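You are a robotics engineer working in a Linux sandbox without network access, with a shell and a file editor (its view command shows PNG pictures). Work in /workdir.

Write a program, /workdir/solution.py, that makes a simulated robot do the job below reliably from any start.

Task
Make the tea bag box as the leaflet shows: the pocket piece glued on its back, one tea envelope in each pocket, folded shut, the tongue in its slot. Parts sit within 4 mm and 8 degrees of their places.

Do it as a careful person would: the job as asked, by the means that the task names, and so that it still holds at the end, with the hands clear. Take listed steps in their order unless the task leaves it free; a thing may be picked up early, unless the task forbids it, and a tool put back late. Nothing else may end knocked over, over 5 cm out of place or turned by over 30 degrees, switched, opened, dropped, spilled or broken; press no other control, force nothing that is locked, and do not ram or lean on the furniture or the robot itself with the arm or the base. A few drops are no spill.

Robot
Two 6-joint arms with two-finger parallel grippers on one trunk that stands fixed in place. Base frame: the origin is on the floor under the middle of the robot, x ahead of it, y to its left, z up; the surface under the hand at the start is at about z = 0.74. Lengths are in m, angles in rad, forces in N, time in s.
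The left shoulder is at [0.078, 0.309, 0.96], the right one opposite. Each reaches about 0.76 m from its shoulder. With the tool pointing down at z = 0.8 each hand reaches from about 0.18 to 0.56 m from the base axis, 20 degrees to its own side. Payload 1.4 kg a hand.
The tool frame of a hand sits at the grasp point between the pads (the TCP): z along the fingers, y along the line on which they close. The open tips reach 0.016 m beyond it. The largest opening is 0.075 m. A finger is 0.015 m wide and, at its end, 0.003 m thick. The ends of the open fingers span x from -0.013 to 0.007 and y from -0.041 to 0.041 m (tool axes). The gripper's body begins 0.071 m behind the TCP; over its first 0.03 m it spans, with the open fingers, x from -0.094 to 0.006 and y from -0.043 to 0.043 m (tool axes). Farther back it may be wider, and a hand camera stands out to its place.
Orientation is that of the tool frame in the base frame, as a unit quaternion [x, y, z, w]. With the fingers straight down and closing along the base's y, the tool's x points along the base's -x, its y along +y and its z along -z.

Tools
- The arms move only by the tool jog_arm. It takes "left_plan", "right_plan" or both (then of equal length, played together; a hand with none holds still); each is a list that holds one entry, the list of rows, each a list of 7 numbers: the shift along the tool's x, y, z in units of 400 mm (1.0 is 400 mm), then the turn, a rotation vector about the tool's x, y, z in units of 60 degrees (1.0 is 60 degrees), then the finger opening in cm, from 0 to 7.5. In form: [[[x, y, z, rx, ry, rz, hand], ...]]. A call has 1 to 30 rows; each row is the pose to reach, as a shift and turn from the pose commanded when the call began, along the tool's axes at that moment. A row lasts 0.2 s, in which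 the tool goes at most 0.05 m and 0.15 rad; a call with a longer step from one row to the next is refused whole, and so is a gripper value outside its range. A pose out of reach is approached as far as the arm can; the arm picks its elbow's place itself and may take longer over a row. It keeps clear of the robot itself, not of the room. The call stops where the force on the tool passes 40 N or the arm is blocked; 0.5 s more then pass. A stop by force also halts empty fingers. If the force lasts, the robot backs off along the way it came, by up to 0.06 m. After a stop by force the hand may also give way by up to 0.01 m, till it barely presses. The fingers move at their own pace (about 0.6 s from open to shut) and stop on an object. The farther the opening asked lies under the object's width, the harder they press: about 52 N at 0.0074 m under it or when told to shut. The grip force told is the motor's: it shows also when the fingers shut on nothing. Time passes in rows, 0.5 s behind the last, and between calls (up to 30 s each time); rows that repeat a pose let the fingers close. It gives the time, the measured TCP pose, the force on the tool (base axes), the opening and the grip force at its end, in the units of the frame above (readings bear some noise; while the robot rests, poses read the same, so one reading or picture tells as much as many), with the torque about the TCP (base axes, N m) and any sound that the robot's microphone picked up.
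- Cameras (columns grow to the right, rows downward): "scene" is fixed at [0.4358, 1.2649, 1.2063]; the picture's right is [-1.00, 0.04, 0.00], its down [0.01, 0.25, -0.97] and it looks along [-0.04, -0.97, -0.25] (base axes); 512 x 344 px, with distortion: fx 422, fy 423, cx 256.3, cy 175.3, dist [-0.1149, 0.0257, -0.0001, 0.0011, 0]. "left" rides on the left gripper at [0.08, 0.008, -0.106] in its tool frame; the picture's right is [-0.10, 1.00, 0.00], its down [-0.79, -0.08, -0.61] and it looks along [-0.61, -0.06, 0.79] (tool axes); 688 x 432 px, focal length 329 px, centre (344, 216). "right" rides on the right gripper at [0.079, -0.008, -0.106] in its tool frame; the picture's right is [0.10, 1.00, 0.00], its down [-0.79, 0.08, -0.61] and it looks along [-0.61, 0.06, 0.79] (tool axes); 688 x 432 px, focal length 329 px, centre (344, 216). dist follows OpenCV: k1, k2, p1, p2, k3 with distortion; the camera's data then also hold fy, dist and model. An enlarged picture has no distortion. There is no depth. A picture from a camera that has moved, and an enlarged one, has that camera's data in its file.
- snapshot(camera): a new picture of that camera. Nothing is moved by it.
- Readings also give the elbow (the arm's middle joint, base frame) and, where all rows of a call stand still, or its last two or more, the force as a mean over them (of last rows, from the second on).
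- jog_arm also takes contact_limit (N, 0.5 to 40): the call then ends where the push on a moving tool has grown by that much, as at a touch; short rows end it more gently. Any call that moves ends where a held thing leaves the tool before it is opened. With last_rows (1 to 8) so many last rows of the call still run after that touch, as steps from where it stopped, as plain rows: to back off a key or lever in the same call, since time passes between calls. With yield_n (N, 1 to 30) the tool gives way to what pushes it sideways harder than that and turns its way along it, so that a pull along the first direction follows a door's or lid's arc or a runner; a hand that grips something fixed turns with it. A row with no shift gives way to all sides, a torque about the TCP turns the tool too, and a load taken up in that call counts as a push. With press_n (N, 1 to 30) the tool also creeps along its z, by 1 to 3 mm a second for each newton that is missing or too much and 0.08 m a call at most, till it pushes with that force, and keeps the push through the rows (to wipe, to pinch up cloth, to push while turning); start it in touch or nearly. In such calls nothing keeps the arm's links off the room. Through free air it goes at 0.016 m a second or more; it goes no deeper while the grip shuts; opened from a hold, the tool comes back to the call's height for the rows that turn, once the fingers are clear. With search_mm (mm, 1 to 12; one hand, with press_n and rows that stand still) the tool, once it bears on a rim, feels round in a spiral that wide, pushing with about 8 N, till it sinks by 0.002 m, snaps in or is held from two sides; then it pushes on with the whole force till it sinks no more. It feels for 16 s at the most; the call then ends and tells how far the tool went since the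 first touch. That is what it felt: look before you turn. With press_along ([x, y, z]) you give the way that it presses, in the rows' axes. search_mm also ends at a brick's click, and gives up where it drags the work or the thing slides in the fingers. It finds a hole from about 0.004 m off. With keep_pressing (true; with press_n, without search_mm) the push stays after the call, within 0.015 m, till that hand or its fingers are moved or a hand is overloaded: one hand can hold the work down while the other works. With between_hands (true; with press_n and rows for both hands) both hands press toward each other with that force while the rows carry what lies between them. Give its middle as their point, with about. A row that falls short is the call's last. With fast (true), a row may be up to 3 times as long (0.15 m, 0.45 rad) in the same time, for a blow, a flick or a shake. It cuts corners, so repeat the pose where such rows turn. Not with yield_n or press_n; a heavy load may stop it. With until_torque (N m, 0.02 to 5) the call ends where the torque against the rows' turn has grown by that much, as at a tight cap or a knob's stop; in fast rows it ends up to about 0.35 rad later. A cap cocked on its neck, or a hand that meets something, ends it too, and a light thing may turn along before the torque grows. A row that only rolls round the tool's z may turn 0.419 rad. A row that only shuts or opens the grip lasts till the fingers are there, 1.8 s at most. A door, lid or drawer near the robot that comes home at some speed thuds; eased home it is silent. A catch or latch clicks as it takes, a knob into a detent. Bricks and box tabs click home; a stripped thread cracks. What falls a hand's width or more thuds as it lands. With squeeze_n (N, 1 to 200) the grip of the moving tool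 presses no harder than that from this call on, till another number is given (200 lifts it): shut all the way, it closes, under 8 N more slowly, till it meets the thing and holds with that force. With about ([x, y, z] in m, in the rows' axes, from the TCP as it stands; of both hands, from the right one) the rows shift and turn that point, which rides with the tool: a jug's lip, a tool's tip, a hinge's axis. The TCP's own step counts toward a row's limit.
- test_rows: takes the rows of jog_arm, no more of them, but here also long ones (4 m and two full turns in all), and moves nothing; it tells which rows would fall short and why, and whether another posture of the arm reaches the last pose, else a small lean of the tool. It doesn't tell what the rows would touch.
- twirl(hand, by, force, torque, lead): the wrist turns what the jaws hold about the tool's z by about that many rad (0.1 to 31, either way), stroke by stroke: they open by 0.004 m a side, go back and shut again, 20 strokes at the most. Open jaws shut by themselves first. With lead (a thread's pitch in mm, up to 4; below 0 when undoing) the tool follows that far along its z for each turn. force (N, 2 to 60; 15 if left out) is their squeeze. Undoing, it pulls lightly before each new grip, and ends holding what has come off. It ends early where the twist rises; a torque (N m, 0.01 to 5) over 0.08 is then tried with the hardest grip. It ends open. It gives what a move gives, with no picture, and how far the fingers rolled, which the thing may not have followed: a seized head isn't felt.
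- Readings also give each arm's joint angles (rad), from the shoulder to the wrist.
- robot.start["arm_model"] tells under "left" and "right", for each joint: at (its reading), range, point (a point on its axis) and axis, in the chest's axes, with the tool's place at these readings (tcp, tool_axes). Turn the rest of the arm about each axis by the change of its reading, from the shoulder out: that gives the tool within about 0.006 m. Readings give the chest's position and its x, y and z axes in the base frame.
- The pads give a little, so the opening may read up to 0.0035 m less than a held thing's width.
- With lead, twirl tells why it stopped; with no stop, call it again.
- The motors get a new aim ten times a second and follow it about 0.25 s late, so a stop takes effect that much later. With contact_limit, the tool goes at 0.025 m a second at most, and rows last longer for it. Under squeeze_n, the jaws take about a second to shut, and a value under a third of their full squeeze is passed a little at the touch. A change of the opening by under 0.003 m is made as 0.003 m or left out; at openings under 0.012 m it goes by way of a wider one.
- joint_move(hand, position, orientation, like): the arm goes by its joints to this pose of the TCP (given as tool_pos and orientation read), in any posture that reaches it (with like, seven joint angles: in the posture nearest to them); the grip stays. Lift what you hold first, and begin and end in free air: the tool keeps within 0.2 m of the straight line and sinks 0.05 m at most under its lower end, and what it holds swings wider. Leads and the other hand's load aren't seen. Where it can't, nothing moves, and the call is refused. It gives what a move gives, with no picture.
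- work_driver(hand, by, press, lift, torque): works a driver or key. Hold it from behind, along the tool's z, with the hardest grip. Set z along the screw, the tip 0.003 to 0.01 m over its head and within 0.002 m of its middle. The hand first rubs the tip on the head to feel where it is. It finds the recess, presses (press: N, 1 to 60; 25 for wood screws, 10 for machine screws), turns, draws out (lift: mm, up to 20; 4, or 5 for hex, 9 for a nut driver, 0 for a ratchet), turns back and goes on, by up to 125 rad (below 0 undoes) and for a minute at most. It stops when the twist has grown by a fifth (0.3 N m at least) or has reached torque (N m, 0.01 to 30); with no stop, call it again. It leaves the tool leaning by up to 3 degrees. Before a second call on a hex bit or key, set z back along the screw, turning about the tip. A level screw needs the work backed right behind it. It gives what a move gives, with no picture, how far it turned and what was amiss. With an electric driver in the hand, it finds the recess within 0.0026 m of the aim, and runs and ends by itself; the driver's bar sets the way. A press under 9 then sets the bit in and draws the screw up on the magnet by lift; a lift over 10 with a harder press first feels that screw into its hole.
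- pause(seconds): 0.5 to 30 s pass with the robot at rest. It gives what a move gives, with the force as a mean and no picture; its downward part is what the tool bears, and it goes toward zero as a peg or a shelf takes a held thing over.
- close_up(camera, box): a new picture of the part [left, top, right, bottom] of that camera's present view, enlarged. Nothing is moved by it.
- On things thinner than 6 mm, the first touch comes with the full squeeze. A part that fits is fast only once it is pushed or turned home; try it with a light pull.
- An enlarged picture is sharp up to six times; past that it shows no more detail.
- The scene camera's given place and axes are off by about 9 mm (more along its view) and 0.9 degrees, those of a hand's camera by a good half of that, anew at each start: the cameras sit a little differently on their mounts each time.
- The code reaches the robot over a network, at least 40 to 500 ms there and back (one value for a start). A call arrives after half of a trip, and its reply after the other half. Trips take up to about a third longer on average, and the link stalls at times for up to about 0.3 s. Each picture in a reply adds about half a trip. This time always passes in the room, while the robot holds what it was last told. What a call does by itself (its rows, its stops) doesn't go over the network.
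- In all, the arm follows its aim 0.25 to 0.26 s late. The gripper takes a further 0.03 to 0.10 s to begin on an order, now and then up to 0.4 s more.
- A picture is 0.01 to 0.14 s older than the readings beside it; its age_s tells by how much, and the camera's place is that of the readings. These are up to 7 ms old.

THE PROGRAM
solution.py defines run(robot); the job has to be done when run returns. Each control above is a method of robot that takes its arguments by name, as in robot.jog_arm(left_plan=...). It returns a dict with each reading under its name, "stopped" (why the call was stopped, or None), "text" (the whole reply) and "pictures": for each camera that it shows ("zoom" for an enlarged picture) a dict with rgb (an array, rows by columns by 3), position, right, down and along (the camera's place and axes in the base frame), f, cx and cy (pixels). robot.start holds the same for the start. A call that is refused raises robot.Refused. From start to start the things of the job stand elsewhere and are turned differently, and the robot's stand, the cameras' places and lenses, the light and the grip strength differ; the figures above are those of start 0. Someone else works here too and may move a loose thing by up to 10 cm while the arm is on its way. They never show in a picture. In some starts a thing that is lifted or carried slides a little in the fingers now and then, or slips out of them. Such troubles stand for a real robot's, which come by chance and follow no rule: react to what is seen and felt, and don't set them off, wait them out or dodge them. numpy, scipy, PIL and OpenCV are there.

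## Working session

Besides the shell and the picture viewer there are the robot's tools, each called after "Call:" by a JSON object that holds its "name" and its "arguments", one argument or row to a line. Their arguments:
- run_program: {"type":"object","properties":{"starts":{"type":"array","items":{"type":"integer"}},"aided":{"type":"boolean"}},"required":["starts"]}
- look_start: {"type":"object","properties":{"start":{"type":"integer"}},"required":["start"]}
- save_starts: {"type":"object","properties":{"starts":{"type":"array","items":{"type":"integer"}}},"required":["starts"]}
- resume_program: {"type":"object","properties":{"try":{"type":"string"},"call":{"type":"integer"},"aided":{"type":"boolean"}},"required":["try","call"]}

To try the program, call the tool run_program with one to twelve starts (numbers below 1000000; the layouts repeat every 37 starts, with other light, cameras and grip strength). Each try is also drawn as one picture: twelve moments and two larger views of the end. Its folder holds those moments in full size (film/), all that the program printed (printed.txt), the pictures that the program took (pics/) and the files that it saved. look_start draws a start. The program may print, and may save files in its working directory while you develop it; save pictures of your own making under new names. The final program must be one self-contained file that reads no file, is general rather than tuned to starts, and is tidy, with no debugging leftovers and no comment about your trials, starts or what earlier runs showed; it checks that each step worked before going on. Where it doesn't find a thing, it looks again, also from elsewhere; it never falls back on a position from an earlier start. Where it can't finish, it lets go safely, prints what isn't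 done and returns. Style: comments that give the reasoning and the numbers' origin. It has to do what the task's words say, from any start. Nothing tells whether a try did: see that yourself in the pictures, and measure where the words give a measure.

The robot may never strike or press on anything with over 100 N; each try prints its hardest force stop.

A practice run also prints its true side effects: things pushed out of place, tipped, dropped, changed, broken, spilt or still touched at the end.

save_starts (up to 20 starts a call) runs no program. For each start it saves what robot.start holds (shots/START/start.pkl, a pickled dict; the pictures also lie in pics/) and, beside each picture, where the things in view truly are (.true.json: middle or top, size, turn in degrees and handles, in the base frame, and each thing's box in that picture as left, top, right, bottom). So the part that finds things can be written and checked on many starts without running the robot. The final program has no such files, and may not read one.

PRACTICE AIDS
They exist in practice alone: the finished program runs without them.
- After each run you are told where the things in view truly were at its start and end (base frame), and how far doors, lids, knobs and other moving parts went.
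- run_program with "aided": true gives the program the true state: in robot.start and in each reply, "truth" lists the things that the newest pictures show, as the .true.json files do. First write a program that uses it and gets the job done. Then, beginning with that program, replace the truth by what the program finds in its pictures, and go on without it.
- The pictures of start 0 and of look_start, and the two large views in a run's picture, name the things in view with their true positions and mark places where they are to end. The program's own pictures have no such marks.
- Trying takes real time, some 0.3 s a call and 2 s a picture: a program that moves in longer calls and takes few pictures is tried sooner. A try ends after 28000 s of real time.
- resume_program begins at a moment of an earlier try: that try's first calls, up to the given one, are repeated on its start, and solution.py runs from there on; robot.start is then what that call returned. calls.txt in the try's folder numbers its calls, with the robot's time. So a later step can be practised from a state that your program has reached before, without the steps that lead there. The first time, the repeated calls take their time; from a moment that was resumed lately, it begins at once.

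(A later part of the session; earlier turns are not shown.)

```bash
cd /workdir && cat src/d_arm.py src/e_room.py
```

```text
# ------------------------------------------------------------------------------------------------
# The arms. The readings come from the motors, so the true pose is modelled: an offset in each joint,
# a shift and tilt of the arm's foot, a shift and turn of the camera on its mount, a shift of the hand.
# Bench.calibrate finds these numbers; all poses outside this class are true poses.
# ------------------------------------------------------------------------------------------------
class Trouble(Exception):
    """A step has not worked, or cannot be done as things stand."""


ERROR_SPREAD = np.r_[0.01, [0.04] * 5, [0.008] * 3, [0.015] * 2, [0.005] * 3, [0.008] * 3, 0.0015, 0.0015, 0.004]
# The joints give under the hand's weight, by so many rad for each metre of its lever (measured).
GIVE = np.array([0, 0.017, 0.014, 0.08, 0.09, 0])
# Balls (x, y, z, radius in mm, tool frame) that cover the hand's body, its motor and its camera.
HAND_BALLS = np.array([(x, y, -82, 27) for x in (-70, -44, -16) for y in (-26, 26)]
                      + [(-44, 0, z, 36) for z in (-115, -145, -175)]
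                      + [(80, 0, -106, 25), (50, 0, -116, 14), (20, 0, -124, 14)]) * MM

FINGER_BALLS = np.array([(x, 0.8 * r, z, r) for x, z, r in (
    (-3, 11, 4), (-3, -5, 8), (-22, -8, 8), (-5, -30, 12), (-42, -30, 12), (-5, -50, 14), (-75, -52, 14))]) * MM


class Arm:
    clicks = 0      # how many have been heard

    def __init__(self, robot, hand):
        self.robot, self.hand, self.chain = robot, hand, Chain(robot.start, hand)
        self.error = np.zeros(len(ERROR_SPREAD))
        self.note(robot.start)
        self.given_mount = self.chain.forward(self.q).inv() @ self.camera_in(robot.start["pictures"][hand])
        self.command = self.q           # the joint angles of the pose last commanded
        self.trim = np.zeros(6)         # what has to be commanded on top to arrive, in the joints
        self.goal = self.pose
        self.opening = 7.5 if self.width > 0.07 else 100 * self.width       # as commanded, cm
        self.load = np.zeros((0, 3))    # points of the held thing, in the tool's frame

    def note(self, reply):
        read = Pose(reply[self.hand + "_tool_pos"], Rotation.from_quat(reply[self.hand + "_orientation"]).as_matrix())
        self.q = self.chain.inverse(read)[0]
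        self.width, self.squeeze = reply[self.hand + "_width"], reply[self.hand + "_gripper_force"]
        self.force = np.array(reply[self.hand + "_force"])

    @staticmethod
    def camera_in(picture):
        u, _, vt = np.linalg.svd(np.array([picture["right"], picture["down"], picture["along"]]).T)
        return Pose(picture["position"], u @ vt)

    def joints_in(self, picture):
        return self.chain.inverse(self.camera_in(picture) @ self.given_mount.inv())[0]

    def offsets(self, q, error):
        """True minus read joint angles."""
        tool, points, axes = self.chain.forward(q, True)
        lever = tool @ vec(-35, 0, -95) - points
        return error[:6] + GIVE * (lever[:, 0] * axes[:, 1] - lever[:, 1] * axes[:, 0])

    def foot(self, error):
        R = turn(np.r_[error[9:11], 0])
        return Pose(self.chain.base - R @ self.chain.base + error[6:9], R)

    def tool(self, q, error=None):
        error = self.error if error is None else error
        return self.foot(error) @ self.chain.forward(q + self.offsets(q, error)) @ Pose(error[17:])

    def mount(self, error=None):
        return self.given_mount.nudged((self.error if error is None else error)[11:17])

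    def camera(self, q, error=None):
        return self.tool(q, error) @ self.mount(error)

    @property
    def pose(self):
        return self.tool(self.q)

    def joints_for(self, pose):
        """The readings at which the tool truly has this pose."""
        q, room = self.chain.inverse(self.foot(self.error).inv() @ pose @ Pose(-self.error[17:]))
        if room < -0.1 or self.room(pose) < -0.01:
            raise Trouble(f"the {self.hand} hand cannot reach {pose}")
        return q - self.offsets(q, self.error)

    def room(self, pose):
        """How far (rad) the pose is from the end of the arm's range, whichever way it is read."""
        q, room = self.chain.inverse(self.foot(self.error).inv() @ pose @ Pose(-self.error[17:]))
        q = q - self.error[:6]
        return min(room, np.min(q - self.chain.limits[:, 0]), np.min(self.chain.limits[:, 1] - q))

    def balls(self, q, opening=None):
        """Balls (x, y, z, radius) at these joint angles: those of the hand's body and the forearm,
        and those of the fingers and their load."""
        tool, points, _ = self.chain.forward(q + self.error[:6], True)
        tool, points = self.foot(self.error) @ tool @ Pose(self.error[17:]), self.foot(self.error) @ points
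        half = (self.width if opening is None else opening) / 2
        fingers = np.r_[FINGER_BALLS + (0, half, 0, 0), (FINGER_BALLS + (0, half, 0, 0)) * (1, -1, 1, 1),
                        np.c_[self.load, np.zeros(len(self.load))]]
        links = [(*points[4], 0.042), (*points[3], 0.045)] + [
            (*(points[3] + (points[2] - points[3]) * s), 0.036) for s in (0.25, 0.5, 0.75, 1)]
        return np.r_[np.c_[tool @ HAND_BALLS[:, :3], HAND_BALLS[:, 3]], links], np.c_[tool @ fingers[:, :3], fingers[:, 3]]

    def bulk(self):
        return np.concatenate(self.balls(self.q))

    def play(self, path, **options):
        """Command these joint angles, one a row. False if the call was stopped."""
        for first in range(0, len(path), 30):
            origin, part = self.chain.forward(self.command).inv(), path[first:first + 30]
            steps = [origin @ self.chain.forward(q) for q in part]
            rows = [[*map(float, step.p / 0.4), *map(float, rotvec(step.R) / np.radians(60)), float(self.opening)]
                    for step in steps]
            reply = self.robot.jog_arm(**{self.hand + "_plan": [rows]}, **options)
            self.note(reply)
            self.clicks += "heard: click" in reply["text"]
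            if reply["stopped"]:
                self.command, self.goal = self.q, self.pose
                return False
            self.command = part[-1]
        return True

    def through(self, joints, step=0.03, **options):
        """Pass through these joint readings, in rows of at most step and 0.12 rad (the limit is 0.15)."""
        path, low, high = [self.command], self.chain.limits[:, 0] + 0.005, self.chain.limits[:, 1] - 0.005
        for q in joints:
            a, b = path[-1], np.clip(q + self.trim, low, high)
            poses = [self.chain.forward(a + (b - a) * s) for s in np.linspace(0, 1, 6)]
            moves = np.array([n.minus(p) for p, n in zip(poses, poses[1:])]) * 5
            rows = int(max(np.linalg.norm(moves[:, :3], axis=1).max() / step,
                           np.linalg.norm(moves[:, 3:], axis=1).max() / 0.12)) + 1
            path += [a + (b - a) * (i + 1) / rows for i in range(rows)]
        self.goal = self.tool(joints[-1])
        return self.play(path[1:], **options)

    def go(self, *poses, step=0.02, **options):
        """Straight lines from the last goal through these poses. False if the call was stopped."""
        joints, at = [], self.goal
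        for pose in poses:
            d = pose.minus(at)
            count = int(max(np.linalg.norm(d[:3]) / step, np.linalg.norm(d[3:]) / 0.1) * 1.05) + 1
            joints += [self.joints_for(at.nudged(d * (i + 1) / count)) for i in range(count)]
            at = pose
        done = self.through(joints, step * 1.5, **options)
        if done:
            self.goal = poses[-1]
        return done

    def settle(self, within=0.0005, tries=5):
        """The joints' friction leaves the tool off its goal: add what is missing to the command."""
        goal = self.goal
        for _ in range(tries):
            miss = goal.minus(self.pose)
            if np.linalg.norm(miss[:3]) < within and np.linalg.norm(miss[3:]) < within * 20:
                break
            self.trim = np.clip(self.trim + 0.8 * (self.joints_for(goal) - self.q), -0.025, 0.025)
            if not self.go(goal):
                break

    def creep(self, *poses, step=0.006):
        """Along straight lines in short calls, each of which makes up for the lag of the one before."""
        for pose in poses:
            start, d = self.goal, pose.minus(self.goal)
            count = int(max(np.linalg.norm(d[:3]) / step, np.linalg.norm(d[3:]) / (10 * step))) + 1
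            for i in range(count):
                self.trim = np.clip(self.trim + 0.5 * (self.joints_for(self.goal) - self.q), -0.025, 0.025)
                if not self.go(start.nudged(d * (i + 1) / count), step=step / 2):
                    raise Trouble(f"the {self.hand} hand was stopped")

    def press(self, way, force, reach):
        """Step along a direction until the tool pushes with this force. Returns the push, or None if
        nothing is met. The force reading holds the joints' friction, so only its growth counts."""
        free = None
        for _ in range(round(reach / 0.0015)):
            self.go(self.goal.shifted(way * 0.0015))
            free = -self.force @ way if free is None else free
            if -self.force @ way - free > force:
                return -self.force @ way - free
        return None

    def fingers(self, cm, **options):
        """Set the opening and wait until the fingers have stopped."""
        self.opening = cm
        for _ in range(8):
            before = self.width
            self.play([self.command] * 2, **options)
            if abs(self.width - cm / 100) < 0.0012 or (abs(self.width - before) < 0.0003 and self.squeeze > 1.5):
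                break

    def rest(self):
        """The arm creeps on for a second or so after a move: wait until it stands."""
        for _ in range(6):
            before = self.q
            self.note(self.robot.pause(seconds=0.5))
            if np.abs(self.q - before).max() < 0.002:
                break

    def look(self):
        """A picture; it is older than its readings, so the arm has to be at rest."""
        self.rest()
        return View(self, self.robot.snapshot(camera=self.hand)["pictures"][self.hand])


# ------------------------------------------------------------------------------------------------
# The room. The robot does not keep clear of it by itself, so each thing is kept as a block.
# ------------------------------------------------------------------------------------------------
def block(pose, points):
    """The block round some points of a frame: (pose of its middle, half sizes)."""
    low, high = np.min(points, 0), np.max(points, 0)
    return pose @ Pose((low + high) / 2), (high - low) / 2


def first_good(options, ease, what):
    """The first option with an ease of 1, or else the best."""
    best = (0.15, None)
    for option in options:
        best = max(best, (ease(option), option), key=lambda entry: entry[0])
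        if best[0] >= 1:
            break
    note("  ease", what, best[0])  # DEV
    if best[1] is None:
        raise Trouble(f"no room to {what}")
    return best[1]


class Room:
    def __init__(self, arms):
        self.arms = arms
        # The plate that the arms stand on, as the cameras show it.
        self.blocks = {"plate": block(Pose(), [(-0.3, -0.45, 0.7), (0.16, 0.45, 0.87)])}

    def gap(self, balls, without=(), beside=None):
        """The least distance from these balls to the table, the blocks and another set of balls."""
        gaps = [] if "table" in without else [balls[:, 2] - TABLE - balls[:, 3]]
        for name, (pose, half) in self.blocks.items():
            if name not in without:
                out = np.abs(pose.inv() @ balls[:, :3]) - half
                gaps.append(np.linalg.norm(np.maximum(out, 0), axis=1) + np.minimum(out.max(1), 0) - balls[:, 3])
        if beside is not None:
            apart = np.linalg.norm(balls[:, None, :3] - beside[:, :3], axis=2) - beside[:, 3]
            gaps.append(apart.min(1) - balls[:, 3])
        return np.min(gaps)

    def other(self, arm):
        return self.arms["left" if arm.hand == "right" else "right"]

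    def ease(self, arm, poses, near=(), opening=None, beside=None):
        """How comfortably the arm takes all these poses: 1 stands for 0.1 rad left in every joint
        and 15 mm round the hand, and below 0 a pose is out of reach or touches something. The
        fingers and their load may come close to the things named in near."""
        least = np.inf
        for pose in poses:
            least = min(least, arm.room(pose) / 0.1)
            if least <= 0:
                return least
        for pose in poses:
            body, fingers = arm.balls(arm.joints_for(pose), opening)
            least = min(least, self.gap(body, (), beside) / 0.015, self.gap(fingers, near, beside) / 0.015)
            if least <= 0:
                break
        return least

    def travel(self, arm, pose, step=0.035):
        """Take the arm by its joints to a pose; it rises at either end as far as it must to keep clear."""
        other = self.other(arm)
        beside, ends = other.bulk(), (arm.joints_for(arm.goal), arm.joints_for(pose))
        opening = max(arm.width, arm.opening / 100)

        def gap(q):
            return self.gap(np.concatenate(arm.balls(q, opening)), beside=beside)

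        def raised(q, height):
            """Straight up, and as far back toward the arm's base as its reach asks for."""
            at = arm.tool(q)
            for back in (0, 0.03, 0.06, 0.1, 0.15, 0.2):
                above = at.shifted(Z * height + unit((arm.chain.base - at.p) * (1, 1, 0)) * back)
                if arm.room(above) > 0.02:
                    return [arm.joints_for(above)]
            return [np.clip(q - np.array([0, 3, 0, 0, 0, 0]) * height, *arm.chain.limits.T)]

        wanted, best = min(0.02, gap(ends[0]) - 0.002, gap(ends[1]) - 0.002), (-np.inf, None)
        heights = (0, 0.03, 0.07, 0.12, 0.18)
        for up, down in sorted(((a, b) for a in heights for b in heights), key=sum):
            way = [ends[0], *(raised(ends[0], up) if up else []), *(raised(ends[1], down) if down else []), ends[1]]
            path = [a + (b - a) * s for a, b in zip(way, way[1:])
                    for s in np.linspace(0, 1, int(np.abs(b - a).max() / 0.06) + 3)]
            # Away from the ends a full 20 mm is asked for, since things may not be quite where they seem.
            tips = np.array([arm.chain.forward(q).p for q in path])
            away = np.minimum(*(np.linalg.norm(tips - tips[k], axis=1) for k in (0, -1)))
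            spare = min(gap(q) - min(0.02, wanted + max(0, d - 0.02) / 4) for q, d in zip(path, away))
            best = max(best, (spare, way), key=lambda entry: entry[0])
            if spare >= 0:
                break
        if best[0] < -0.012:
            raise Trouble(f"no clear way for the {arm.hand} hand")
        arm.trim = np.zeros(6)
        if not arm.through(best[1][1:], step):
            raise Trouble(f"the {arm.hand} hand was stopped on its way")
        arm.goal = pose
```

```bash
cd /workdir && cat src/f_survey.py
```

```text
# ------------------------------------------------------------------------------------------------
# Finding the things, and calibrating the arms on the flat blank.
# ------------------------------------------------------------------------------------------------
UPRIGHT = about(Y, 90)          # x down, and z (the inside, or the label) level
BOARD_TOP = TABLE + 0.008
# How each thing can stand or lie: its shape and its pose, apart from its place and heading.
STANCES = {
    "box": [(BLANK, Pose(Z * (TABLE + CARD * MM)))],
    "piece": [(PIECE, Pose(Z * (BOARD_TOP + 0.0445), UPRIGHT)), (PIECE, Pose(Z * TABLE))],
    "bottle": [(HOLSTERED, Pose(Z * (BOARD_TOP + 0.012)))],
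    "hole": [(HOLE, Pose(Z * (BOARD_TOP + 0.012)))],
    **{colour: [(RACKED, Pose(Z * (BOARD_TOP + 0.034), UPRIGHT)), (ENVELOPE, Pose(Z * (TABLE + 0.0025)))]
       for colour in ORDER}}
COLOURS = {"box": "card", "piece": "card", "bottle": "pale", "hole": "dark", **{colour: colour for colour in ORDER}}


BLANK_ENDS = [np.array([(u, v, 0) for v in range(-30, 31, 10)]) * MM for u in (-116, FRONT_END)]
BLANK_MARKS = np.array([(u, v, 0) for u in (-116, 25, FRONT_END) for v in (-40, 40)]) * MM


def facing(point, R, distance):
    """The pose with these axes at which the hand's camera has the point at some distance, in the
    upper middle of its picture (22 degrees off the fingers' line), where the fingers hide nothing."""
    return Pose(point - R @ (vec(80, 0, -106) + distance * np.array([-0.375, 0, 0.927])), R)


class Bench:
    """The two arms, the room, and where each thing was last seen."""

    def __init__(self, robot):
        self.robot = robot
        self.arms = {hand: Arm(robot, hand) for hand in ("left", "right")}
        self.left, self.right = self.arms["left"], self.arms["right"]
        self.room = Room(self.arms)
        self.where = {}
        self.angles = FLAT.copy()       # the creases' angles, degrees
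        self.glued = False

    def stance(self, name, pose):
        """The shape that a thing shows in a pose, and the pose set exactly upright or flat."""
        shape, stance = max(STANCES[name], key=lambda entry: entry[1].R[2] @ pose.R[2])
        return shape, Pose((*pose.p[:2], stance.p[2]), about(Z, heading(pose.R[:, 1]) - 90) @ stance.R)

    def model(self, name, pose):
        """The shape that a thing shows in a pose, and its points."""
        if name == "box":
            shape = BOX if self.glued else BLANK
            return shape, shape.folded(self.angles)
        shape = self.stance(name, pose)[0]
        return shape, shape.points

    def put(self, name, pose):
        """Note where a thing is; None if it is in a hand or has become part of the box."""
        if name in ORDER and pose is not None and pose.R[0, 2] > 0.5:
            pose = pose @ Pose(R=about(X, 180))         # in the rack, the labels face the robot
        self.where[name] = pose
        self.room.blocks.pop(name, None)
        if pose is not None:
            self.room.blocks[name] = block(pose, self.model(name, pose)[1])

    def look(self, arm):
        view, other = arm.look(), self.room.other(arm)
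        corners = np.array([(x, y, z) for x in (-1, 1) for y in (-1, 1) for z in (-1, 1)]) * 0.85
        for ball in other.bulk():
            view.hide(ball[:3] + corners * ball[3])
        return view

    def park(self, arm):
        """Up and to the arm's own side, with the fingers down."""
        self.room.travel(arm, Pose((0.27, np.sign(arm.chain.base[1]) * 0.33, 0.98), pointing(0, 10)))

    def plausible(self, name, p):
        """Whether a thing can be at p. At first the glue board is on the blank's left and the rack on
        its right; later nothing is behind the leaflet's foot, whose drawings would pass for parts."""
        if "far side" in self.room.blocks:
            return 0.15 < p[0] < self.room.blocks["far side"][0].p[0] - self.room.blocks["far side"][1][0] - 0.04 and abs(p[1]) < 0.6
        if name == "box" or "box" not in self.where:
            return name == "box" and 0.2 < p[0] < 0.65 and abs(p[1]) < 0.28
        dx, dy = (p - self.where["box"].p)[:2]
        if name == "bottle":
            return "piece" in self.where and 0.06 < np.linalg.norm((p - self.where["piece"].p)[:2]) < 0.25 and -0.1 < dx < 0.2 and 0.14 < dy < 0.42
        return abs(dx) < 0.2 and 0.13 < (dy if name == "piece" else -dy) < 0.42

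    def spot(self, view, name, stances=None):
        """(score, pose) of the best match for a thing anywhere in a picture; the score is 0 if none."""
        colour, best = COLOURS[name], (0.0, None)
        mask = view.mask(colour)
        if name == "box" or name in ORDER:             # white labels and the flap's white lining
            mask |= view.mask("white") & cv2.dilate(mask, np.ones((15, 15), np.uint8))
        for _, stance in stances or STANCES[name]:
            shape, points = self.model(name, stance)
            turns = [0] if name in ("bottle", "hole") else range(0, 180 if name in ORDER else 360, 10)
            tried = []
            for overlap, pose in search(view, shape, points, mask, [stance], turns, lambda p: self.plausible(name, p)):
                if overlap < 0.4 or len(tried) == 4:
                    break
                if any(np.linalg.norm(pose.minus(p) * (20, 20, 20, 1, 1, 1)) < 0.6 for p in tried):
                    continue
                tried.append(pose)
                pose, share = locate([view], shape, colour, pose, ROUGHLY_ON_TABLE, points=points)
                if name != "box" or self.right_way_round(view, pose):
                    score = share * min(1, overlap / 0.7) * min(1, 0.2 + view.shown(pose @ points))
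                    best = max(best, (score, pose), key=lambda entry: entry[0])
        return best

    def right_way_round(self, view, pose):
        """The blank's two ends look much alike in outline, but the flap's inside is mostly white."""
        lining = np.array([(u, v, 0) for u in range(-110, -90, 2) for v in range(-30, 31, 2)]) * MM
        lining = pose @ panel_frames(self.angles)[FLAP + 1] @ lining
        white = sample(view.mask("white"), view.pixels(lining), 0).mean()
        return white > 0.2 * max(view.shown(lining), 0.4) or (self.glued and view.shown(lining) < 0.4)

    def survey_poses(self, arm):
        """Views of the whole table from high up, the likeliest first."""
        side = np.sign(arm.chain.base[1])
        return [Pose((x, side * y, z), pointing(side * yaw, pitch)) for x, y, z, yaw, pitch in (
            (0.28, 0.17, 0.98, 0, 0), (0.34, 0.27, 1.0, 0, 10), (0.25, 0.26, 1.0, -40, -5),
            (0.36, 0.15, 1.0, 35, 5), (0.4, 0.2, 1.02, -20, 20))]

    def find(self, names, arms, untouched=False):
        """Look over the table until each of the named things has been seen well."""
        best = {name: (0.0, None) for name in names}
        for k in range(5):
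            for arm in arms:
                if all(score > 0.7 for score, _ in best.values()):
                    break
                try:
                    self.room.travel(arm, self.survey_poses(arm)[k])
                except Trouble:
                    continue
                view = self.look(arm)
                for name in names:
                    if best[name][0] > 0.85:
                        continue
                    best[name] = max(best[name], self.spot(view, name, STANCES[name][:1] if untouched else None), key=lambda entry: entry[0])
                    note("  spot", arm.hand, name, *best[name])  # DEV
                    if best[name][0] > 0.45:
                        self.put(name, best[name][1])
        for name, (score, _) in best.items():
            if score <= 0.45:
                raise Trouble(f"the {name} is not to be seen")

    def sight(self, view, name):
        """Bring a thing's pose up to date from a picture; returns how far it was from where it was thought."""
        before = self.where[name]
        shape, points = self.model(name, before)
        pose, share = locate([view], shape, COLOURS[name], self.stance(name, before)[1], points=points)
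        if np.linalg.norm(pose.p - before.p) < 0.008 and share > 0.5:
            # It has not been moved, so what this picture leaves open is to stay as it was.
            pose, share = max((pose, share - 0.1), locate([view], shape, COLOURS[name], self.stance(name, before)[1], UNMOVED, points=points),
                              key=lambda entry: entry[1])
        elif share < 0.7:
            score, found = self.spot(view, name)
            if score > max(share, 0.5):
                shape, points = self.model(name, found)
                pose, share = locate([view], shape, COLOURS[name], self.stance(name, found)[1], points=points)
        note("  sight", name, share, pose, pose.minus(before)[:3] / MM)  # DEV
        if share < 0.5:
            raise Trouble(f"the {name} is not where it was")
        self.put(name, pose)
        return np.linalg.norm(self.where[name] @ points - before @ points, axis=1).mean()

    def close_look(self, arm, name):
        """A picture of a thing from close by."""
        points = self.where[name] @ self.model(name, self.where[name])[1]
        middle, beside = (points.min(0) + points.max(0)) / 2, self.room.other(arm).bulk()
        ahead = heading(middle - arm.chain.base)
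        poses = [facing(middle, pointing(ahead + yaw, pitch), distance)
                 for distance in (0.24, 0.28) for yaw in (0, -30, 30, -60, 60) for pitch in (10, 25, 40)]
        self.room.travel(arm, first_good(poses, lambda p: self.room.ease(arm, [p], beside=beside) / 1.5, f"look at the {name}"))
        return self.look(arm)

    def survey(self):
        """Raise the hands, find the blank, calibrate on it, and then find everything else."""
        for arm in self.arms.values():
            arm.opening = 7.5
            arm.go(arm.pose.shifted(Z * np.clip(0.95 - arm.pose.p[2], 0.001, 0.15)))
        self.find(["box"], [self.left, self.right])
        # Until they have been seen, the things on the boards are given all the space they can be in.
        x, y, _ = self.where["box"].p
        self.room.blocks.update({"left side": block(Pose(), [(0.2, y + 0.11, 0.7), (1.0, 0.8, 0.87)]),
                                 "right side": block(Pose(), [(0.2, y - 0.11, 0.7), (1.0, -0.8, 0.82)]),
                                 "middle": block(Pose(), [(0.2, -0.8, 0.7), (1.0, 0.8, 0.76)]),
                                 "leaflet": block(Pose((x + 0.17, y, TABLE), about(Y, 25)), [(0, -0.4, 0), (0.3, 0.4, 0.3)])})
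        self.calibrate()
        self.find(["piece"], [self.left], True)
        # The bottle is pale and hard to pick out from afar: it is looked at where it should be, behind the piece.
        self.put("bottle", Pose((*(self.where["piece"] @ vec(0, 0, -124.6))[:2], BOARD_TOP + 0.012)))
        self.sight(self.close_look(self.left, "bottle"), "bottle")
        self.find(ORDER, [self.right], True)
        del self.room.blocks["right side"], self.room.blocks["middle"]
        self.note_boards()

    def note_boards(self):
        """The boards (300 x 120 mm) lie under their things. The leaflet's stand (420 mm wide, leaning
        back) and the tea things are behind and beside them; all of that space is left alone."""
        where, blocks = self.where, self.room.blocks
        bottle, far, near = where["bottle"].p, where["green"].p, where["yellow"].p
        glue = Pose((*bottle[:2], TABLE), about(Z, heading(bottle - where["piece"] @ vec(0, 0, 18))))
        rack = Pose((*(far + near)[:2] / 2, TABLE), about(Z, heading(far - near)))
        blocks["holder"] = block(glue, [vec(-22, -22, 0), vec(22, 22, 50)])
        glue = glue @ Pose(vec(-85, 0, 0))
        blocks["glue board"], blocks["rack"] = block(glue, BOARD.points), block(rack, BOARD.points)
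        for u in (-90, 0, 90):
            blocks[f"bars {u}"] = block(rack, [vec(u - 10, -36, 0), vec(u + 10, 36, 26)])
        x, y = (glue.p + rack.p)[:2] / 2
        blocks["leaflet"] = block(Pose((x + 0.17, y - 0.07, TABLE), about(Y, 25)), [(0, -0.25, 0), (0.3, 0.25, 0.3)])
        blocks["far side"] = block(Pose(), [(x + 0.23, -0.7, 0.7), (1.0, 0.8, 0.9)])
        blocks["left side"] = block(Pose(), [(0.2, glue.p[1] + 0.13, 0.7), (1.0, 0.8, 0.80)])

    def views_of_blank(self, arm, count):
        """[(view, the pixels of the blank's marks)], in postures that differ as much as they can. Both ends of
        the blank have to show, and the first view leaves the widest margin round it."""
        other, view, found, taken = self.room.other(arm), self.look(arm), [], []
        for k in range(count + 4):
            if k < 2:
                blank, margin = self.where["box"], 18 if k else 45
                corners = blank @ (np.array([(u, v, 0) for u in (-124 - margin, 173 + margin)
                                             for v in (-40 - margin, 0, 40 + margin)]) * MM)
                poses = [facing(blank @ vec(u, v, 0), pointing(yaw, pitch, roll), distance) for u, v, yaw, pitch, roll, distance
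                         in np.random.default_rng(0).uniform((-50, -40, -150, -45, -50, 0.19), (100, 40, 150, 50, 50, 0.35), (2500, 6))]
                # From behind x = 0.18 the plate under the arms would be in the way.
                poses = [p for p in poses if (p @ arm.mount()).p[0] > 0.18 and arm.room(p) > 0.15]
                shown = np.array([view.shown(corners, p @ arm.mount()) for p in poses])
                poses = [(s, p) for s, p in zip(shown, poses)
                         if s > 0.6 and self.room.ease(arm, [p], beside=other.bulk()) > 1.5]
                if not poses:
                    raise Trouble(f"the {arm.hand} hand has no room to look at the blank")
                shown, joints = np.array([s for s, _ in poses]), np.array([arm.joints_for(p) for _, p in poses])
            if taken:
                apart = np.linalg.norm((joints[:, None] - taken) * (2, 1.5, 1.5, 1, 1, 0.5), axis=2).min(1)
                choice = np.argmax(apart * shown ** 3)
            else:
                choice = np.argmax(shown - 0.2 * np.array([p.R[2, 2] for _, p in poses]))
            taken.append(joints[choice])
            self.room.travel(arm, poses[choice][1])
            view = self.look(arm)
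            score, pose = self.spot(view, "box")
            if score > 0.5:
                pose, share = locate([view], BLANK, "card", pose, (0.02, 0.02, 0.02, 0.05, 0.05, 0.1))
                if k == 0:
                    self.put("box", self.stance("box", pose)[1])
                if share > 0.8 and min(view.shown(pose @ end) for end in BLANK_ENDS) > 0.4:
                    found.append((view, view.pixels(pose @ BLANK_MARKS)))
            note("  view", arm.hand, len(poses), shown[choice], score, pose, len(found))  # DEV
            if len(found) == count:
                break
        if len(found) < count - 3:
            raise Trouble("the blank is not where it was seen")
        return found

    def fit_errors(self, seen):
        """Fit both arms' errors and the blank's place to the blank's corners in many pictures, and to
        the fingertips, which show how the cameras sit on the hands."""
        blank, n = self.where["box"], len(ERROR_SPREAD)
        part = {self.left: slice(0, n), self.right: slice(n, 2 * n)}
        tips = [(views[0], fingertips(views)) for views in ([view for view, _ in seen if view.arm is arm] for arm in part)]
        spread = np.r_[ERROR_SPREAD, ERROR_SPREAD, 0.03, 0.03, 0.1]

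        def blank_at(x):
            return Pose((*(blank.p[:2] + x[-3:-1]), TABLE + CARD * MM), about(Z, blank.yaw + np.degrees(x[-1])))

        def misses(x):
            """In units of their scatter: 1 px for the corners, since the joints have play."""
            result = [view.pixels(blank_at(x) @ BLANK_MARKS, view.arm.camera(view.q, x[part[view.arm]])) - pixels
                      for view, pixels in seen]
            for view, pixels in tips:
                a, b = view.pixels([apex(-1, view.opening), apex(1, view.opening)], view.arm.mount(x[part[view.arm]])) - pixels
                result.append(np.r_[(a + b) / 0.3, (a - b) / 0.5])
            return result

        x = np.zeros(len(spread))
        for loss in ("linear", "soft_l1"):
            x = spread * least_squares(lambda s: np.concatenate([m.ravel() for m in misses(s * spread)] + [s]),
                                       x / spread, loss=loss, f_scale=2, max_nfev=6).x
        scatter = [np.sqrt(np.mean(m ** 2)) for m in misses(x)[:len(seen)]]
        note("calibrated", blank_at(x), np.percentile(scatter, (50, 80, 100)), *misses(x)[len(seen):])  # DEV
        if np.percentile(scatter, 85) > 3:
            raise Trouble("the pictures of the blank do not agree")
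        for arm in part:
            arm.error = x[part[arm]]
            arm.goal = arm.tool(arm.command - arm.trim)
            note("  ", arm.hand, np.degrees(arm.error[:6]), arm.error[6:11] / MM, arm.error[11:14] / MM, np.degrees(arm.error[14:17]), arm.error[17:] / MM)  # DEV
        self.put("box", blank_at(x))

    def calibrate(self):
        seen = []
        for arm in (self.right, self.left):
            self.park(self.room.other(arm))
            seen += self.views_of_blank(arm, 12)
        self.fit_errors(seen)
```

```bash
cd /workdir && cat src/g_handle.py src/h_glue.py src/i_box.py
```

```text
# ------------------------------------------------------------------------------------------------
# Taking, carrying and laying down. A grip is the tool's pose in the thing's frame.
# ------------------------------------------------------------------------------------------------
# For each thing: its parts with their colours, the squeeze (N; light, since card buckles) and the opening that it gives.
HANDLING = {"piece": ([(PIECE, "card")], 8, 0.068), "box": ([(BOX, "card")], 8, 0.068),
            "bottle": ([(BOTTLE, "pale"), (NOZZLE, "green"), (BAND, "green")], 15, 0.029),
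            **{colour: ([(ENVELOPE, colour)], 5, 0.055) for colour in ORDER}}


def grip_at(part, point, yaw, pitch):
    """The pose with these angles at which a part of the tool (TOE, say) is at a point."""
    R = pointing(yaw, pitch)
    return Pose(point - R @ part, R)


def back(distance):
    return Pose(Z * -distance)


def hinged(point, degrees):
    """A turn about the y axis through a point; positive takes what lies beyond it in +x down."""
    R = about(Y, degrees)
    return Pose(point - R @ point, R)


def dotted(points):
    """Points all over the block round a thing, for telling whether it is clear of other things."""
    low, high = points.min(0), points.max(0)
    axes = [np.linspace(a, b, int((b - a) / 0.03) + 2) for a, b in zip(low, high)]
    return np.stack(np.meshgrid(*axes), -1).reshape(-1, 3)


class Hands(Bench):
    def __init__(self, robot):
        super().__init__(robot)
        self.held = {}      # the name of each thing in a hand: (the hand, its pose in the tool's frame)
        self.pictured = {}  # and the picture in which that was measured

    def clear_of(self, points, without):
        return self.room.gap(np.c_[points, np.zeros(len(points))], ("table", *without))

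    def grip_ease(self, arm, name, pose, grip, near=()):
        tool = pose @ grip
        return self.room.ease(arm, [tool, tool @ back(0.06), tool.shifted(Z * 0.04)], (name, "table", *near), 0.075)

    def approach(self, arm, name, choose, gap):
        """Bring the open hand up to a thing, looking on the way, since it may have been moved.
        choose() gives the grip; the hand stops short of it by gap. Returns the grip."""
        arm.opening = 7.5
        for _ in range(4):
            grip = choose()
            self.room.travel(arm, self.where[name] @ grip @ back(0.06))
            if self.sight(self.look(arm), name) < 0.01:
                break
        else:
            raise Trouble(f"the {name} does not keep its place")
        for _ in range(4):
            arm.creep(self.where[name] @ grip @ back(gap), step=0.02)
            arm.settle()
            self.sight(self.look(arm), name)
            miss = arm.pose.inv() @ self.where[name] @ grip @ back(gap)
            if abs(miss.p[1]) < 0.001 and np.linalg.norm(miss.p) < 0.003:
                break
        return grip

    def close_on(self, arm, name):
        _, squeeze, width = HANDLING[name]
        arm.fingers(0, squeeze_n=squeeze)
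        note("  shut on", name, arm.width, arm.squeeze, arm.force)  # DEV
        if abs(arm.width - width) > 0.004:
            raise Trouble(f"the fingers have missed the {name}")
        held = arm.pose.inv() @ self.where[name]
        self.held[name] = (arm.hand, held.shifted(-Y * held.p[1]))      # the fingers have centred it
        self.put(name, None)
        self.pictured.pop(name, None)
        arm.load = held @ dotted(self.whole(name))

    def marks(self, name):
        return [(shape, BOX.folded(self.angles) if shape is BOX else shape.points, colour) for shape, colour in HANDLING[name][0]]

    def whole(self, name):
        return np.concatenate([points for _, points, _ in self.marks(name)])

    def has_slid(self, name, view):
        """Whether a held thing sits otherwise than when it was last measured."""
        hand, held = self.held[name]
        arm, (shape, points, _) = self.arms[hand], self.marks(name)[0]
        if arm.width < HANDLING[name][2] - 0.006:
            raise Trouble(f"the {name} has slipped out")
        return name not in self.pictured or not unmoved(self.pictured[name], view, view.silhouette(shape, held @ points, arm.mount()))

    def check_held(self, name, view=None):
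        """Measure how a thing sits in the fingers now. Returns how far it has slid."""
        hand, before = self.held[name]
        arm, points = self.arms[hand], self.whole(name)
        view = view or self.look(arm)
        if not self.has_slid(name, view):
            return 0.0
        held, share = locate_held(view, self.marks(name), before)
        note("  held", name, share, held, held.minus(before)[:3] / MM, np.degrees(held.minus(before)[3:]))  # DEV
        if share < 0.4:
            raise Trouble(f"the {name} is not to be made out in the hand")
        self.held[name], self.pictured[name], arm.load = (hand, held), view, held @ dotted(points)
        return np.linalg.norm(held @ points - before @ points, axis=1).max()

    def look_past(self, name, other):
        """One picture for both a held thing and what it is brought to. Returns how far either was off."""
        arm = self.arms[self.held[name][0]]
        view = self.look(arm)
        slid = self.check_held(name, view)
        view = copy.copy(view)
        view.hidden = view.hidden.copy()
        for _, points, _ in self.marks(name):
            view.hide(self.held[name][1] @ points, arm.mount(), 3)
        return max(slid, self.sight(view, other))

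    def tool_for(self, name, pose):
        """The tool's pose that puts the held thing at a pose."""
        return pose @ self.held[name][1].inv()

    def let_go(self, name, pose, rise=0.06):
        """Open, note the thing at this pose and draw the hand back along its fingers."""
        arm = self.arms[self.held.pop(name)[0]]
        arm.fingers(7.5)
        arm.load = np.zeros((0, 3))
        self.put(name, pose)
        for away in (arm.goal @ back(rise), arm.goal.shifted(Z * rise), arm.goal @ back(rise / 2)):
            if arm.room(away) > 0:
                arm.go(away, step=0.012)
                break

    def lay_down(self, name, aim, next_grips):
        """Lay a thing that was taken upright on its back, on a free spot near aim where it can be
        taken again by one of next_grips. The wrist can seldom turn the whole right angle, so the
        thing is set aslant on its lower edge and pressed flat, turning between the pads."""
        hand, held = self.held[name]
        arm, points = self.arms[hand], self.whole(name)
        edge, footprint = np.array([points[:, 0].max(), 0, points[:, 2].min()]), dotted(points)
        pads = TIP - Z * 0.009

        def way(flat, tilt):
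            """The tool keeps its angle while the pads go down in an arc; they stop above the table."""
            start = self.tool_for(name, flat @ hinged(edge, tilt))
            arc = [start.shifted(self.tool_for(name, flat @ hinged(edge, t)) @ pads - start @ pads)
                   for t in np.linspace(tilt, 0, 4)]
            return [p.shifted(Z * max(0, TABLE + 0.002 - (p @ np.array([TOE, HEEL]))[:, 2].min())) for p in arc]

        def ease(option):
            flat, tilt = option
            poses = way(flat, tilt)
            least = self.room.ease(arm, [poses[-1], poses[0], poses[0].shifted(Z * 0.03), poses[-1] @ back(0.05)], ("table",), 0.075)
            return least if least < 0.15 else min(least, max(self.grip_ease(arm, name, flat, grip) for grip in next_grips))

        spots = [Pose((x, y, TABLE - edge[2]), about(Z, yaw)) for x, y, yaw in
                 np.random.default_rng(0).uniform((0.24, aim[1] - 0.3, -180), (0.5, aim[1] + 0.3, 180), (2500, 3))]
        spots = [p for p in spots if self.clear_of(p @ footprint, ()) > 0.012]
        options = sorted(((p, tilt) for p in spots for tilt in (10, 25, 40, 50)),
                         key=lambda o: np.linalg.norm(o[0].p[:2] - aim) + 0.003 * o[1])
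        load, arm.load = arm.load, np.zeros((0, 3))
        try:
            flat, tilt = first_good(options, ease, f"lay the {name} down")
        finally:
            arm.load = load
        note("  lay", flat, tilt)  # DEV
        self.room.travel(arm, way(flat, tilt)[0].shifted(Z * 0.03))
        self.check_held(name)
        arm.go(*way(flat, tilt), step=0.006)
        self.let_go(name, flat)
        self.sight(self.look(arm), name)


# ------------------------------------------------------------------------------------------------
# Steps 1 and 2 of the leaflet: the pocket piece is glued on the back panel.
# ------------------------------------------------------------------------------------------------
# Across the pleats from above, with the camera at either end.
TOP_GRIPS = [Pose(vec(12, 0, 22), pointing(yaw, pitch)) for pitch in (0, 15, -15, 28) for yaw in (0, 180)]
BEADS = (-18, 18)       # v of the two beads of glue; they run from u = -25 to 25, well inside the piece's plate


def upright_grip(pitch):
    """Across the standing piece's pleats. Its plate is wider than the open hand, so the fingers'
    slanting edge (47 degrees off their line) has to pass it, by 6 mm."""
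    u = 0.7 * pitch - 29.5
    return grip_at(HEEL, vec(u, 0, max(11, 6 + (u + 44.5) * np.tan(np.radians(47 - pitch)))), 180, pitch - 90)


class Gluer(Hands):
    def lay_piece(self):
        """The piece stands on its end: lay it on its back, so that it can be taken from above."""
        arm, near = self.left, ("glue board",)
        grips = [upright_grip(pitch) for pitch in (45, 40, 35, 30, 25, 20)]
        grip = self.approach(arm, "piece", lambda: first_good(
            grips, lambda g: self.grip_ease(arm, "piece", self.where["piece"], g, near), "take the piece"), 0.034)
        arm.creep(self.where["piece"] @ grip, step=0.01)
        self.close_on(arm, "piece")
        arm.go(arm.goal.shifted(Z * 0.04), step=0.01)
        self.lay_down("piece", (0.32, 0.2), self.placing_grips())

    def placing_grips(self):
        """The grips with which the left hand can set the piece on the blank where that lies."""
        grips = [g for g in TOP_GRIPS if self.grip_ease(self.left, "box", self.where["box"], g) > 0.7]
        if not grips:
            raise Trouble("the blank is out of the left hand's reach")
        return grips

    def take_bottle(self):
        arm = self.left

        def choose():
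            bottle = self.where["bottle"]
            ahead = heading(bottle.p - arm.chain.base) - bottle.yaw
            grips = [Pose(vec(0, 0, 82), pointing(ahead + yaw, pitch)) for yaw in (0, -20, 20, -40) for pitch in (30, 38, 22, 45)]
            return first_good(grips, lambda g: self.grip_ease(arm, "bottle", bottle, g, ("holder",)), "take the bottle")

        grip = self.approach(arm, "bottle", choose, 0.04)
        arm.creep(self.where["bottle"] @ grip, step=0.015)
        arm.settle(0.001)
        # The bottle is round: its frame is turned so that -x faces the camera.
        self.where["bottle"] = Pose(self.where["bottle"].p, about(Z, heading(arm.pose.R[:, 1]) - 90))
        self.put("hole", self.where["bottle"])
        self.close_on(arm, "bottle")
        arm.creep(arm.goal.shifted(Z * 0.05), step=0.012)
        self.look_past("bottle", "hole")

    def glue_dots(self, view):
        """For each of the two beads, the share of its line that shows white."""
        lines = np.array([[(u, v, 1) for u in range(-22, 23, 2)] for v in BEADS]) * MM
        white = cv2.dilate(view.mask("white"), np.ones((5, 5), np.uint8))
        return [sample(white, view.pixels(self.where["box"] @ line), 0).mean() for line in lines]

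    def glue(self):
        """The glue flows where the nozzle is within 4 mm of the card, so the card is felt for first."""
        arm, lift = self.left, 0.0

        def nozzle(u, v, w):
            return self.tool_for("bottle", Pose(self.where["box"] @ vec(u, v, w) + Z * lift, about(Z, ahead)))

        ahead = heading(self.where["box"].p - arm.chain.base)
        for v in BEADS:
            self.room.travel(arm, nozzle(-25, v, 40))
            while self.look_past("bottle", "box") > 0.01:
                self.room.travel(arm, nozzle(-25, v, 40))
            arm.creep(nozzle(-25, v, 6), step=0.015)
            if arm.press(-Z, 2.5, 0.015) is None:
                raise Trouble("the nozzle has not met the card")
            lift += (arm.pose.p - nozzle(-25, v, -0.4).p)[2]
            note("  lift", lift / MM)  # DEV
            arm.creep(nozzle(-25, v, 3), step=0.003)
            arm.creep(nozzle(25, v, 2.5), step=0.008)
            arm.go(nozzle(25, v, 15))

    def return_bottle(self):
        """The cap has 1.3 mm of play in the hole; where it bears on the rim, places round about are tried."""
        arm = self.left
        ahead = heading(self.where["hole"].p - arm.chain.base)

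        def over(offset):
            return self.tool_for("bottle", Pose(self.where["hole"].p + offset, about(Z, ahead)))

        for _ in range(5):
            self.room.travel(arm, over(Z * 0.045))
            arm.settle()
            if self.look_past("bottle", "hole") < 0.002:
                break
        for offset in [np.zeros(3)] + [about(Z, a) @ vec(r, 0, 0) for r in (2, 4) for a in range(0, 360, 45)]:
            arm.creep(over(offset + Z * 0.012), step=0.008)
            arm.settle()
            arm.press(-Z, 3, 0.02)
            note("  home", offset / MM, (arm.pose.p - over(0).p) / MM, arm.force)  # DEV
            if (arm.pose.p - over(0).p)[2] < 0.004:
                break
        else:
            raise Trouble("the bottle does not go into its holder")
        home = self.where["hole"]
        self.put("hole", None)
        self.let_go("bottle", home)
        self.sight(self.look(arm), "bottle")

    def hover(self, name, other, place, heights):
        """Bring a held thing down over its place, place(), by these heights, with a picture at each."""
        arm = self.arms[self.held[name][0]]
        self.room.travel(arm, self.tool_for(name, place().shifted(Z * heights[0])))
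        for height in heights:
            for _ in range(4):
                arm.creep(self.tool_for(name, place().shifted(Z * height)), step=0.015)
                arm.settle(0.0005 + height / 30)
                if self.look_past(name, other) < 0.001 + height / 4:
                    break
            else:
                raise Trouble(f"the {name} cannot be brought to its place")

    def place_piece(self):
        arm = self.left
        view = self.close_look(arm, "box")
        self.sight(view, "box")
        note("  dots", self.glue_dots(view))  # DEV
        usable = self.placing_grips()
        grip = self.approach(arm, "piece", lambda: first_good(
            usable, lambda g: self.grip_ease(arm, "piece", self.where["piece"], g), "take the piece"), 0.04)
        arm.creep(self.where["piece"] @ grip, step=0.01)
        self.close_on(arm, "piece")
        arm.go(arm.goal.shifted(Z * 0.025), step=0.01)
        self.check_held("piece")
        self.hover("piece", "box", lambda: self.where["box"], (0.025, 0.008))
        # The glue takes within seconds, in whatever tilt the fingers hold the piece, and a piece that
        # stands 1 mm high keeps the box from shutting. So it is let go at once, and pressed afterwards.
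        arm.creep(self.tool_for("piece", self.where["box"].shifted(Z * 0.005)))
        arm.settle(0.0003)
        arm.go(self.tool_for("piece", self.where["box"].shifted(Z * 0.001)), step=0.002)
        self.let_go("piece", None, 0.04)
        self.glued = True
        self.put("box", self.where["box"])

    def press_piece(self):
        """The shut fingertips press on the uppermost divider, over the glue."""
        arm, spot = self.left, self.where["box"] @ vec(24, 0, 27.4)
        ahead = heading(spot - arm.chain.base)
        pose = first_good([grip_at(TOE, spot + about(Z, ahead + yaw) @ vec(-8, 0, 0), ahead + yaw, pitch)
                           for pitch in (10, 25, 40) for yaw in (0, -30, 30)],
                          lambda p: self.room.ease(arm, [p, p.shifted(Z * 0.03)], ("box",), 0.0), "press the piece")
        arm.opening = 0
        self.room.travel(arm, pose.shifted(Z * 0.03))
        self.sight(self.look(arm), "box")
        note(tr("piece", "box"))  # DEV
        arm.creep(pose.shifted(Z * 0.004), step=0.012)
        if arm.press(-Z, 7, 0.015) is None:
            raise Trouble("the fingertips have not met the piece")
        self.robot.pause(seconds=20)
        arm.go(arm.goal.shifted(Z * 0.04), step=0.01)


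# ------------------------------------------------------------------------------------------------
# Carrying the box by its pocket piece. No finger gets under a wing that lies flat, so each wing is
# first raised a little by tipping the box over that wing's crease. A crease keeps about 0.55 of
# what it is bent beyond 10 degrees.
# ------------------------------------------------------------------------------------------------
def tipped(pose, crease, degrees):
    """The box tipped over one of the back panel's two creases, which stays 1 mm over the table."""
    u, way = CREASES[crease]
    return pose.shifted(Z * 0.001) @ hinged(vec(u, 0, -CARD), way * degrees)


class Carrier(Gluer):
    def free_places(self, count=1500):
        """Poses in which the box lies clear of everything else."""
        middle = (self.room.blocks["glue board"][0].p[1] + self.room.blocks["rack"][0].p[1]) / 2
        footprint = dotted(BOX.folded(self.angles))
        poses = [Pose((x, middle + y, TABLE + CARD * MM), about(Z, yaw)) for x, y, yaw in
                 np.random.default_rng(1).uniform((0.24, -0.14, -180), (0.5, 0.14, 180), (count, 3))]
        return [p for p in poses if self.clear_of(p @ footprint, ("box",)) > 0.015]

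    def holds(self, poses, among=None):
        """The pairs (hand, number of the grip) with which the box can be held in all of these poses."""
        among = among or [(hand, k) for hand in self.arms for k in range(len(TOP_GRIPS))]
        return [(hand, k) for hand, k in among
                if self.room.ease(self.arms[hand], [p @ TOP_GRIPS[k] for p in poses[1:]], ("box", "table"), 0.075) > 0.7
                and self.grip_ease(self.arms[hand], "box", poses[0], TOP_GRIPS[k]) > 0.8]

    def take_box_to(self, ways):
        """Take the box and stand it at the first pose of the first of these ways (lists of poses)
        that a hand can follow; if need be, it is put down and taken anew. Returns that way."""
        now = self.holds([self.where["box"]])
        if not now:
            raise Trouble("the box is out of reach")
        way, holds = next(((w, h) for w in ways for h in [self.holds(w, now)] if h), (None, None))
        if way is None:
            later = list({hold for w in ways[:40] for hold in self.holds(w)})
            self.set_down(self.take_box_to([[p] for p in self.free_places(400) if later and self.holds([p], later)])[0])
            return self.take_box_to(ways)
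        arm, grip = self.arms[holds[0][0]], TOP_GRIPS[holds[0][1]]
        note("  box", holds, way[0])  # DEV
        self.park(self.room.other(arm))
        self.approach(arm, "box", lambda: grip, 0.04)
        arm.creep(self.where["box"] @ grip, step=0.01)
        self.close_on(arm, "box")
        arm.go(arm.goal.shifted(Z * 0.02), step=0.01)
        self.carry_box(way[0])
        return way

    def carry_box(self, pose):
        arm = self.arms[self.held["box"][0]]
        self.room.travel(arm, self.tool_for("box", pose.shifted(Z * 0.02)), step=0.02)
        self.check_held("box")
        arm.creep(self.tool_for("box", pose.shifted(Z * 0.001)), step=0.01)

    def set_down(self, pose):
        arm = self.arms[self.held["box"][0]]
        self.let_go("box", pose)
        self.sight(self.look(arm), "box")

    def tip_box(self, pose, crease, degrees):
        arm = self.arms[self.held["box"][0]]
        path = [self.tool_for("box", tipped(pose, crease, a)) for a in np.linspace(0, degrees, 9)]
        arm.go(*path, step=0.008)
        note("  tipped", tr(*HING, "envelope"), arm.force)  # DEV
        self.robot.pause(seconds=2)
        arm.go(*path[::-1], step=0.008)
        self.angles[crease] = max(self.angles[crease], 0.55 * (degrees - 10))
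        self.pictured.pop("box", None)

    def measure_creases(self, view, slack=5):
        pose, angles, share = locate_box([view], self.where["box"], self.angles, UNMOVED, slack)
        note("  creases", share, pose, angles, tr(*HING))  # DEV
        if share < 0.5:
            raise Trouble("the box is not to be made out")
        self.angles = angles
        self.put("box", pose)
```

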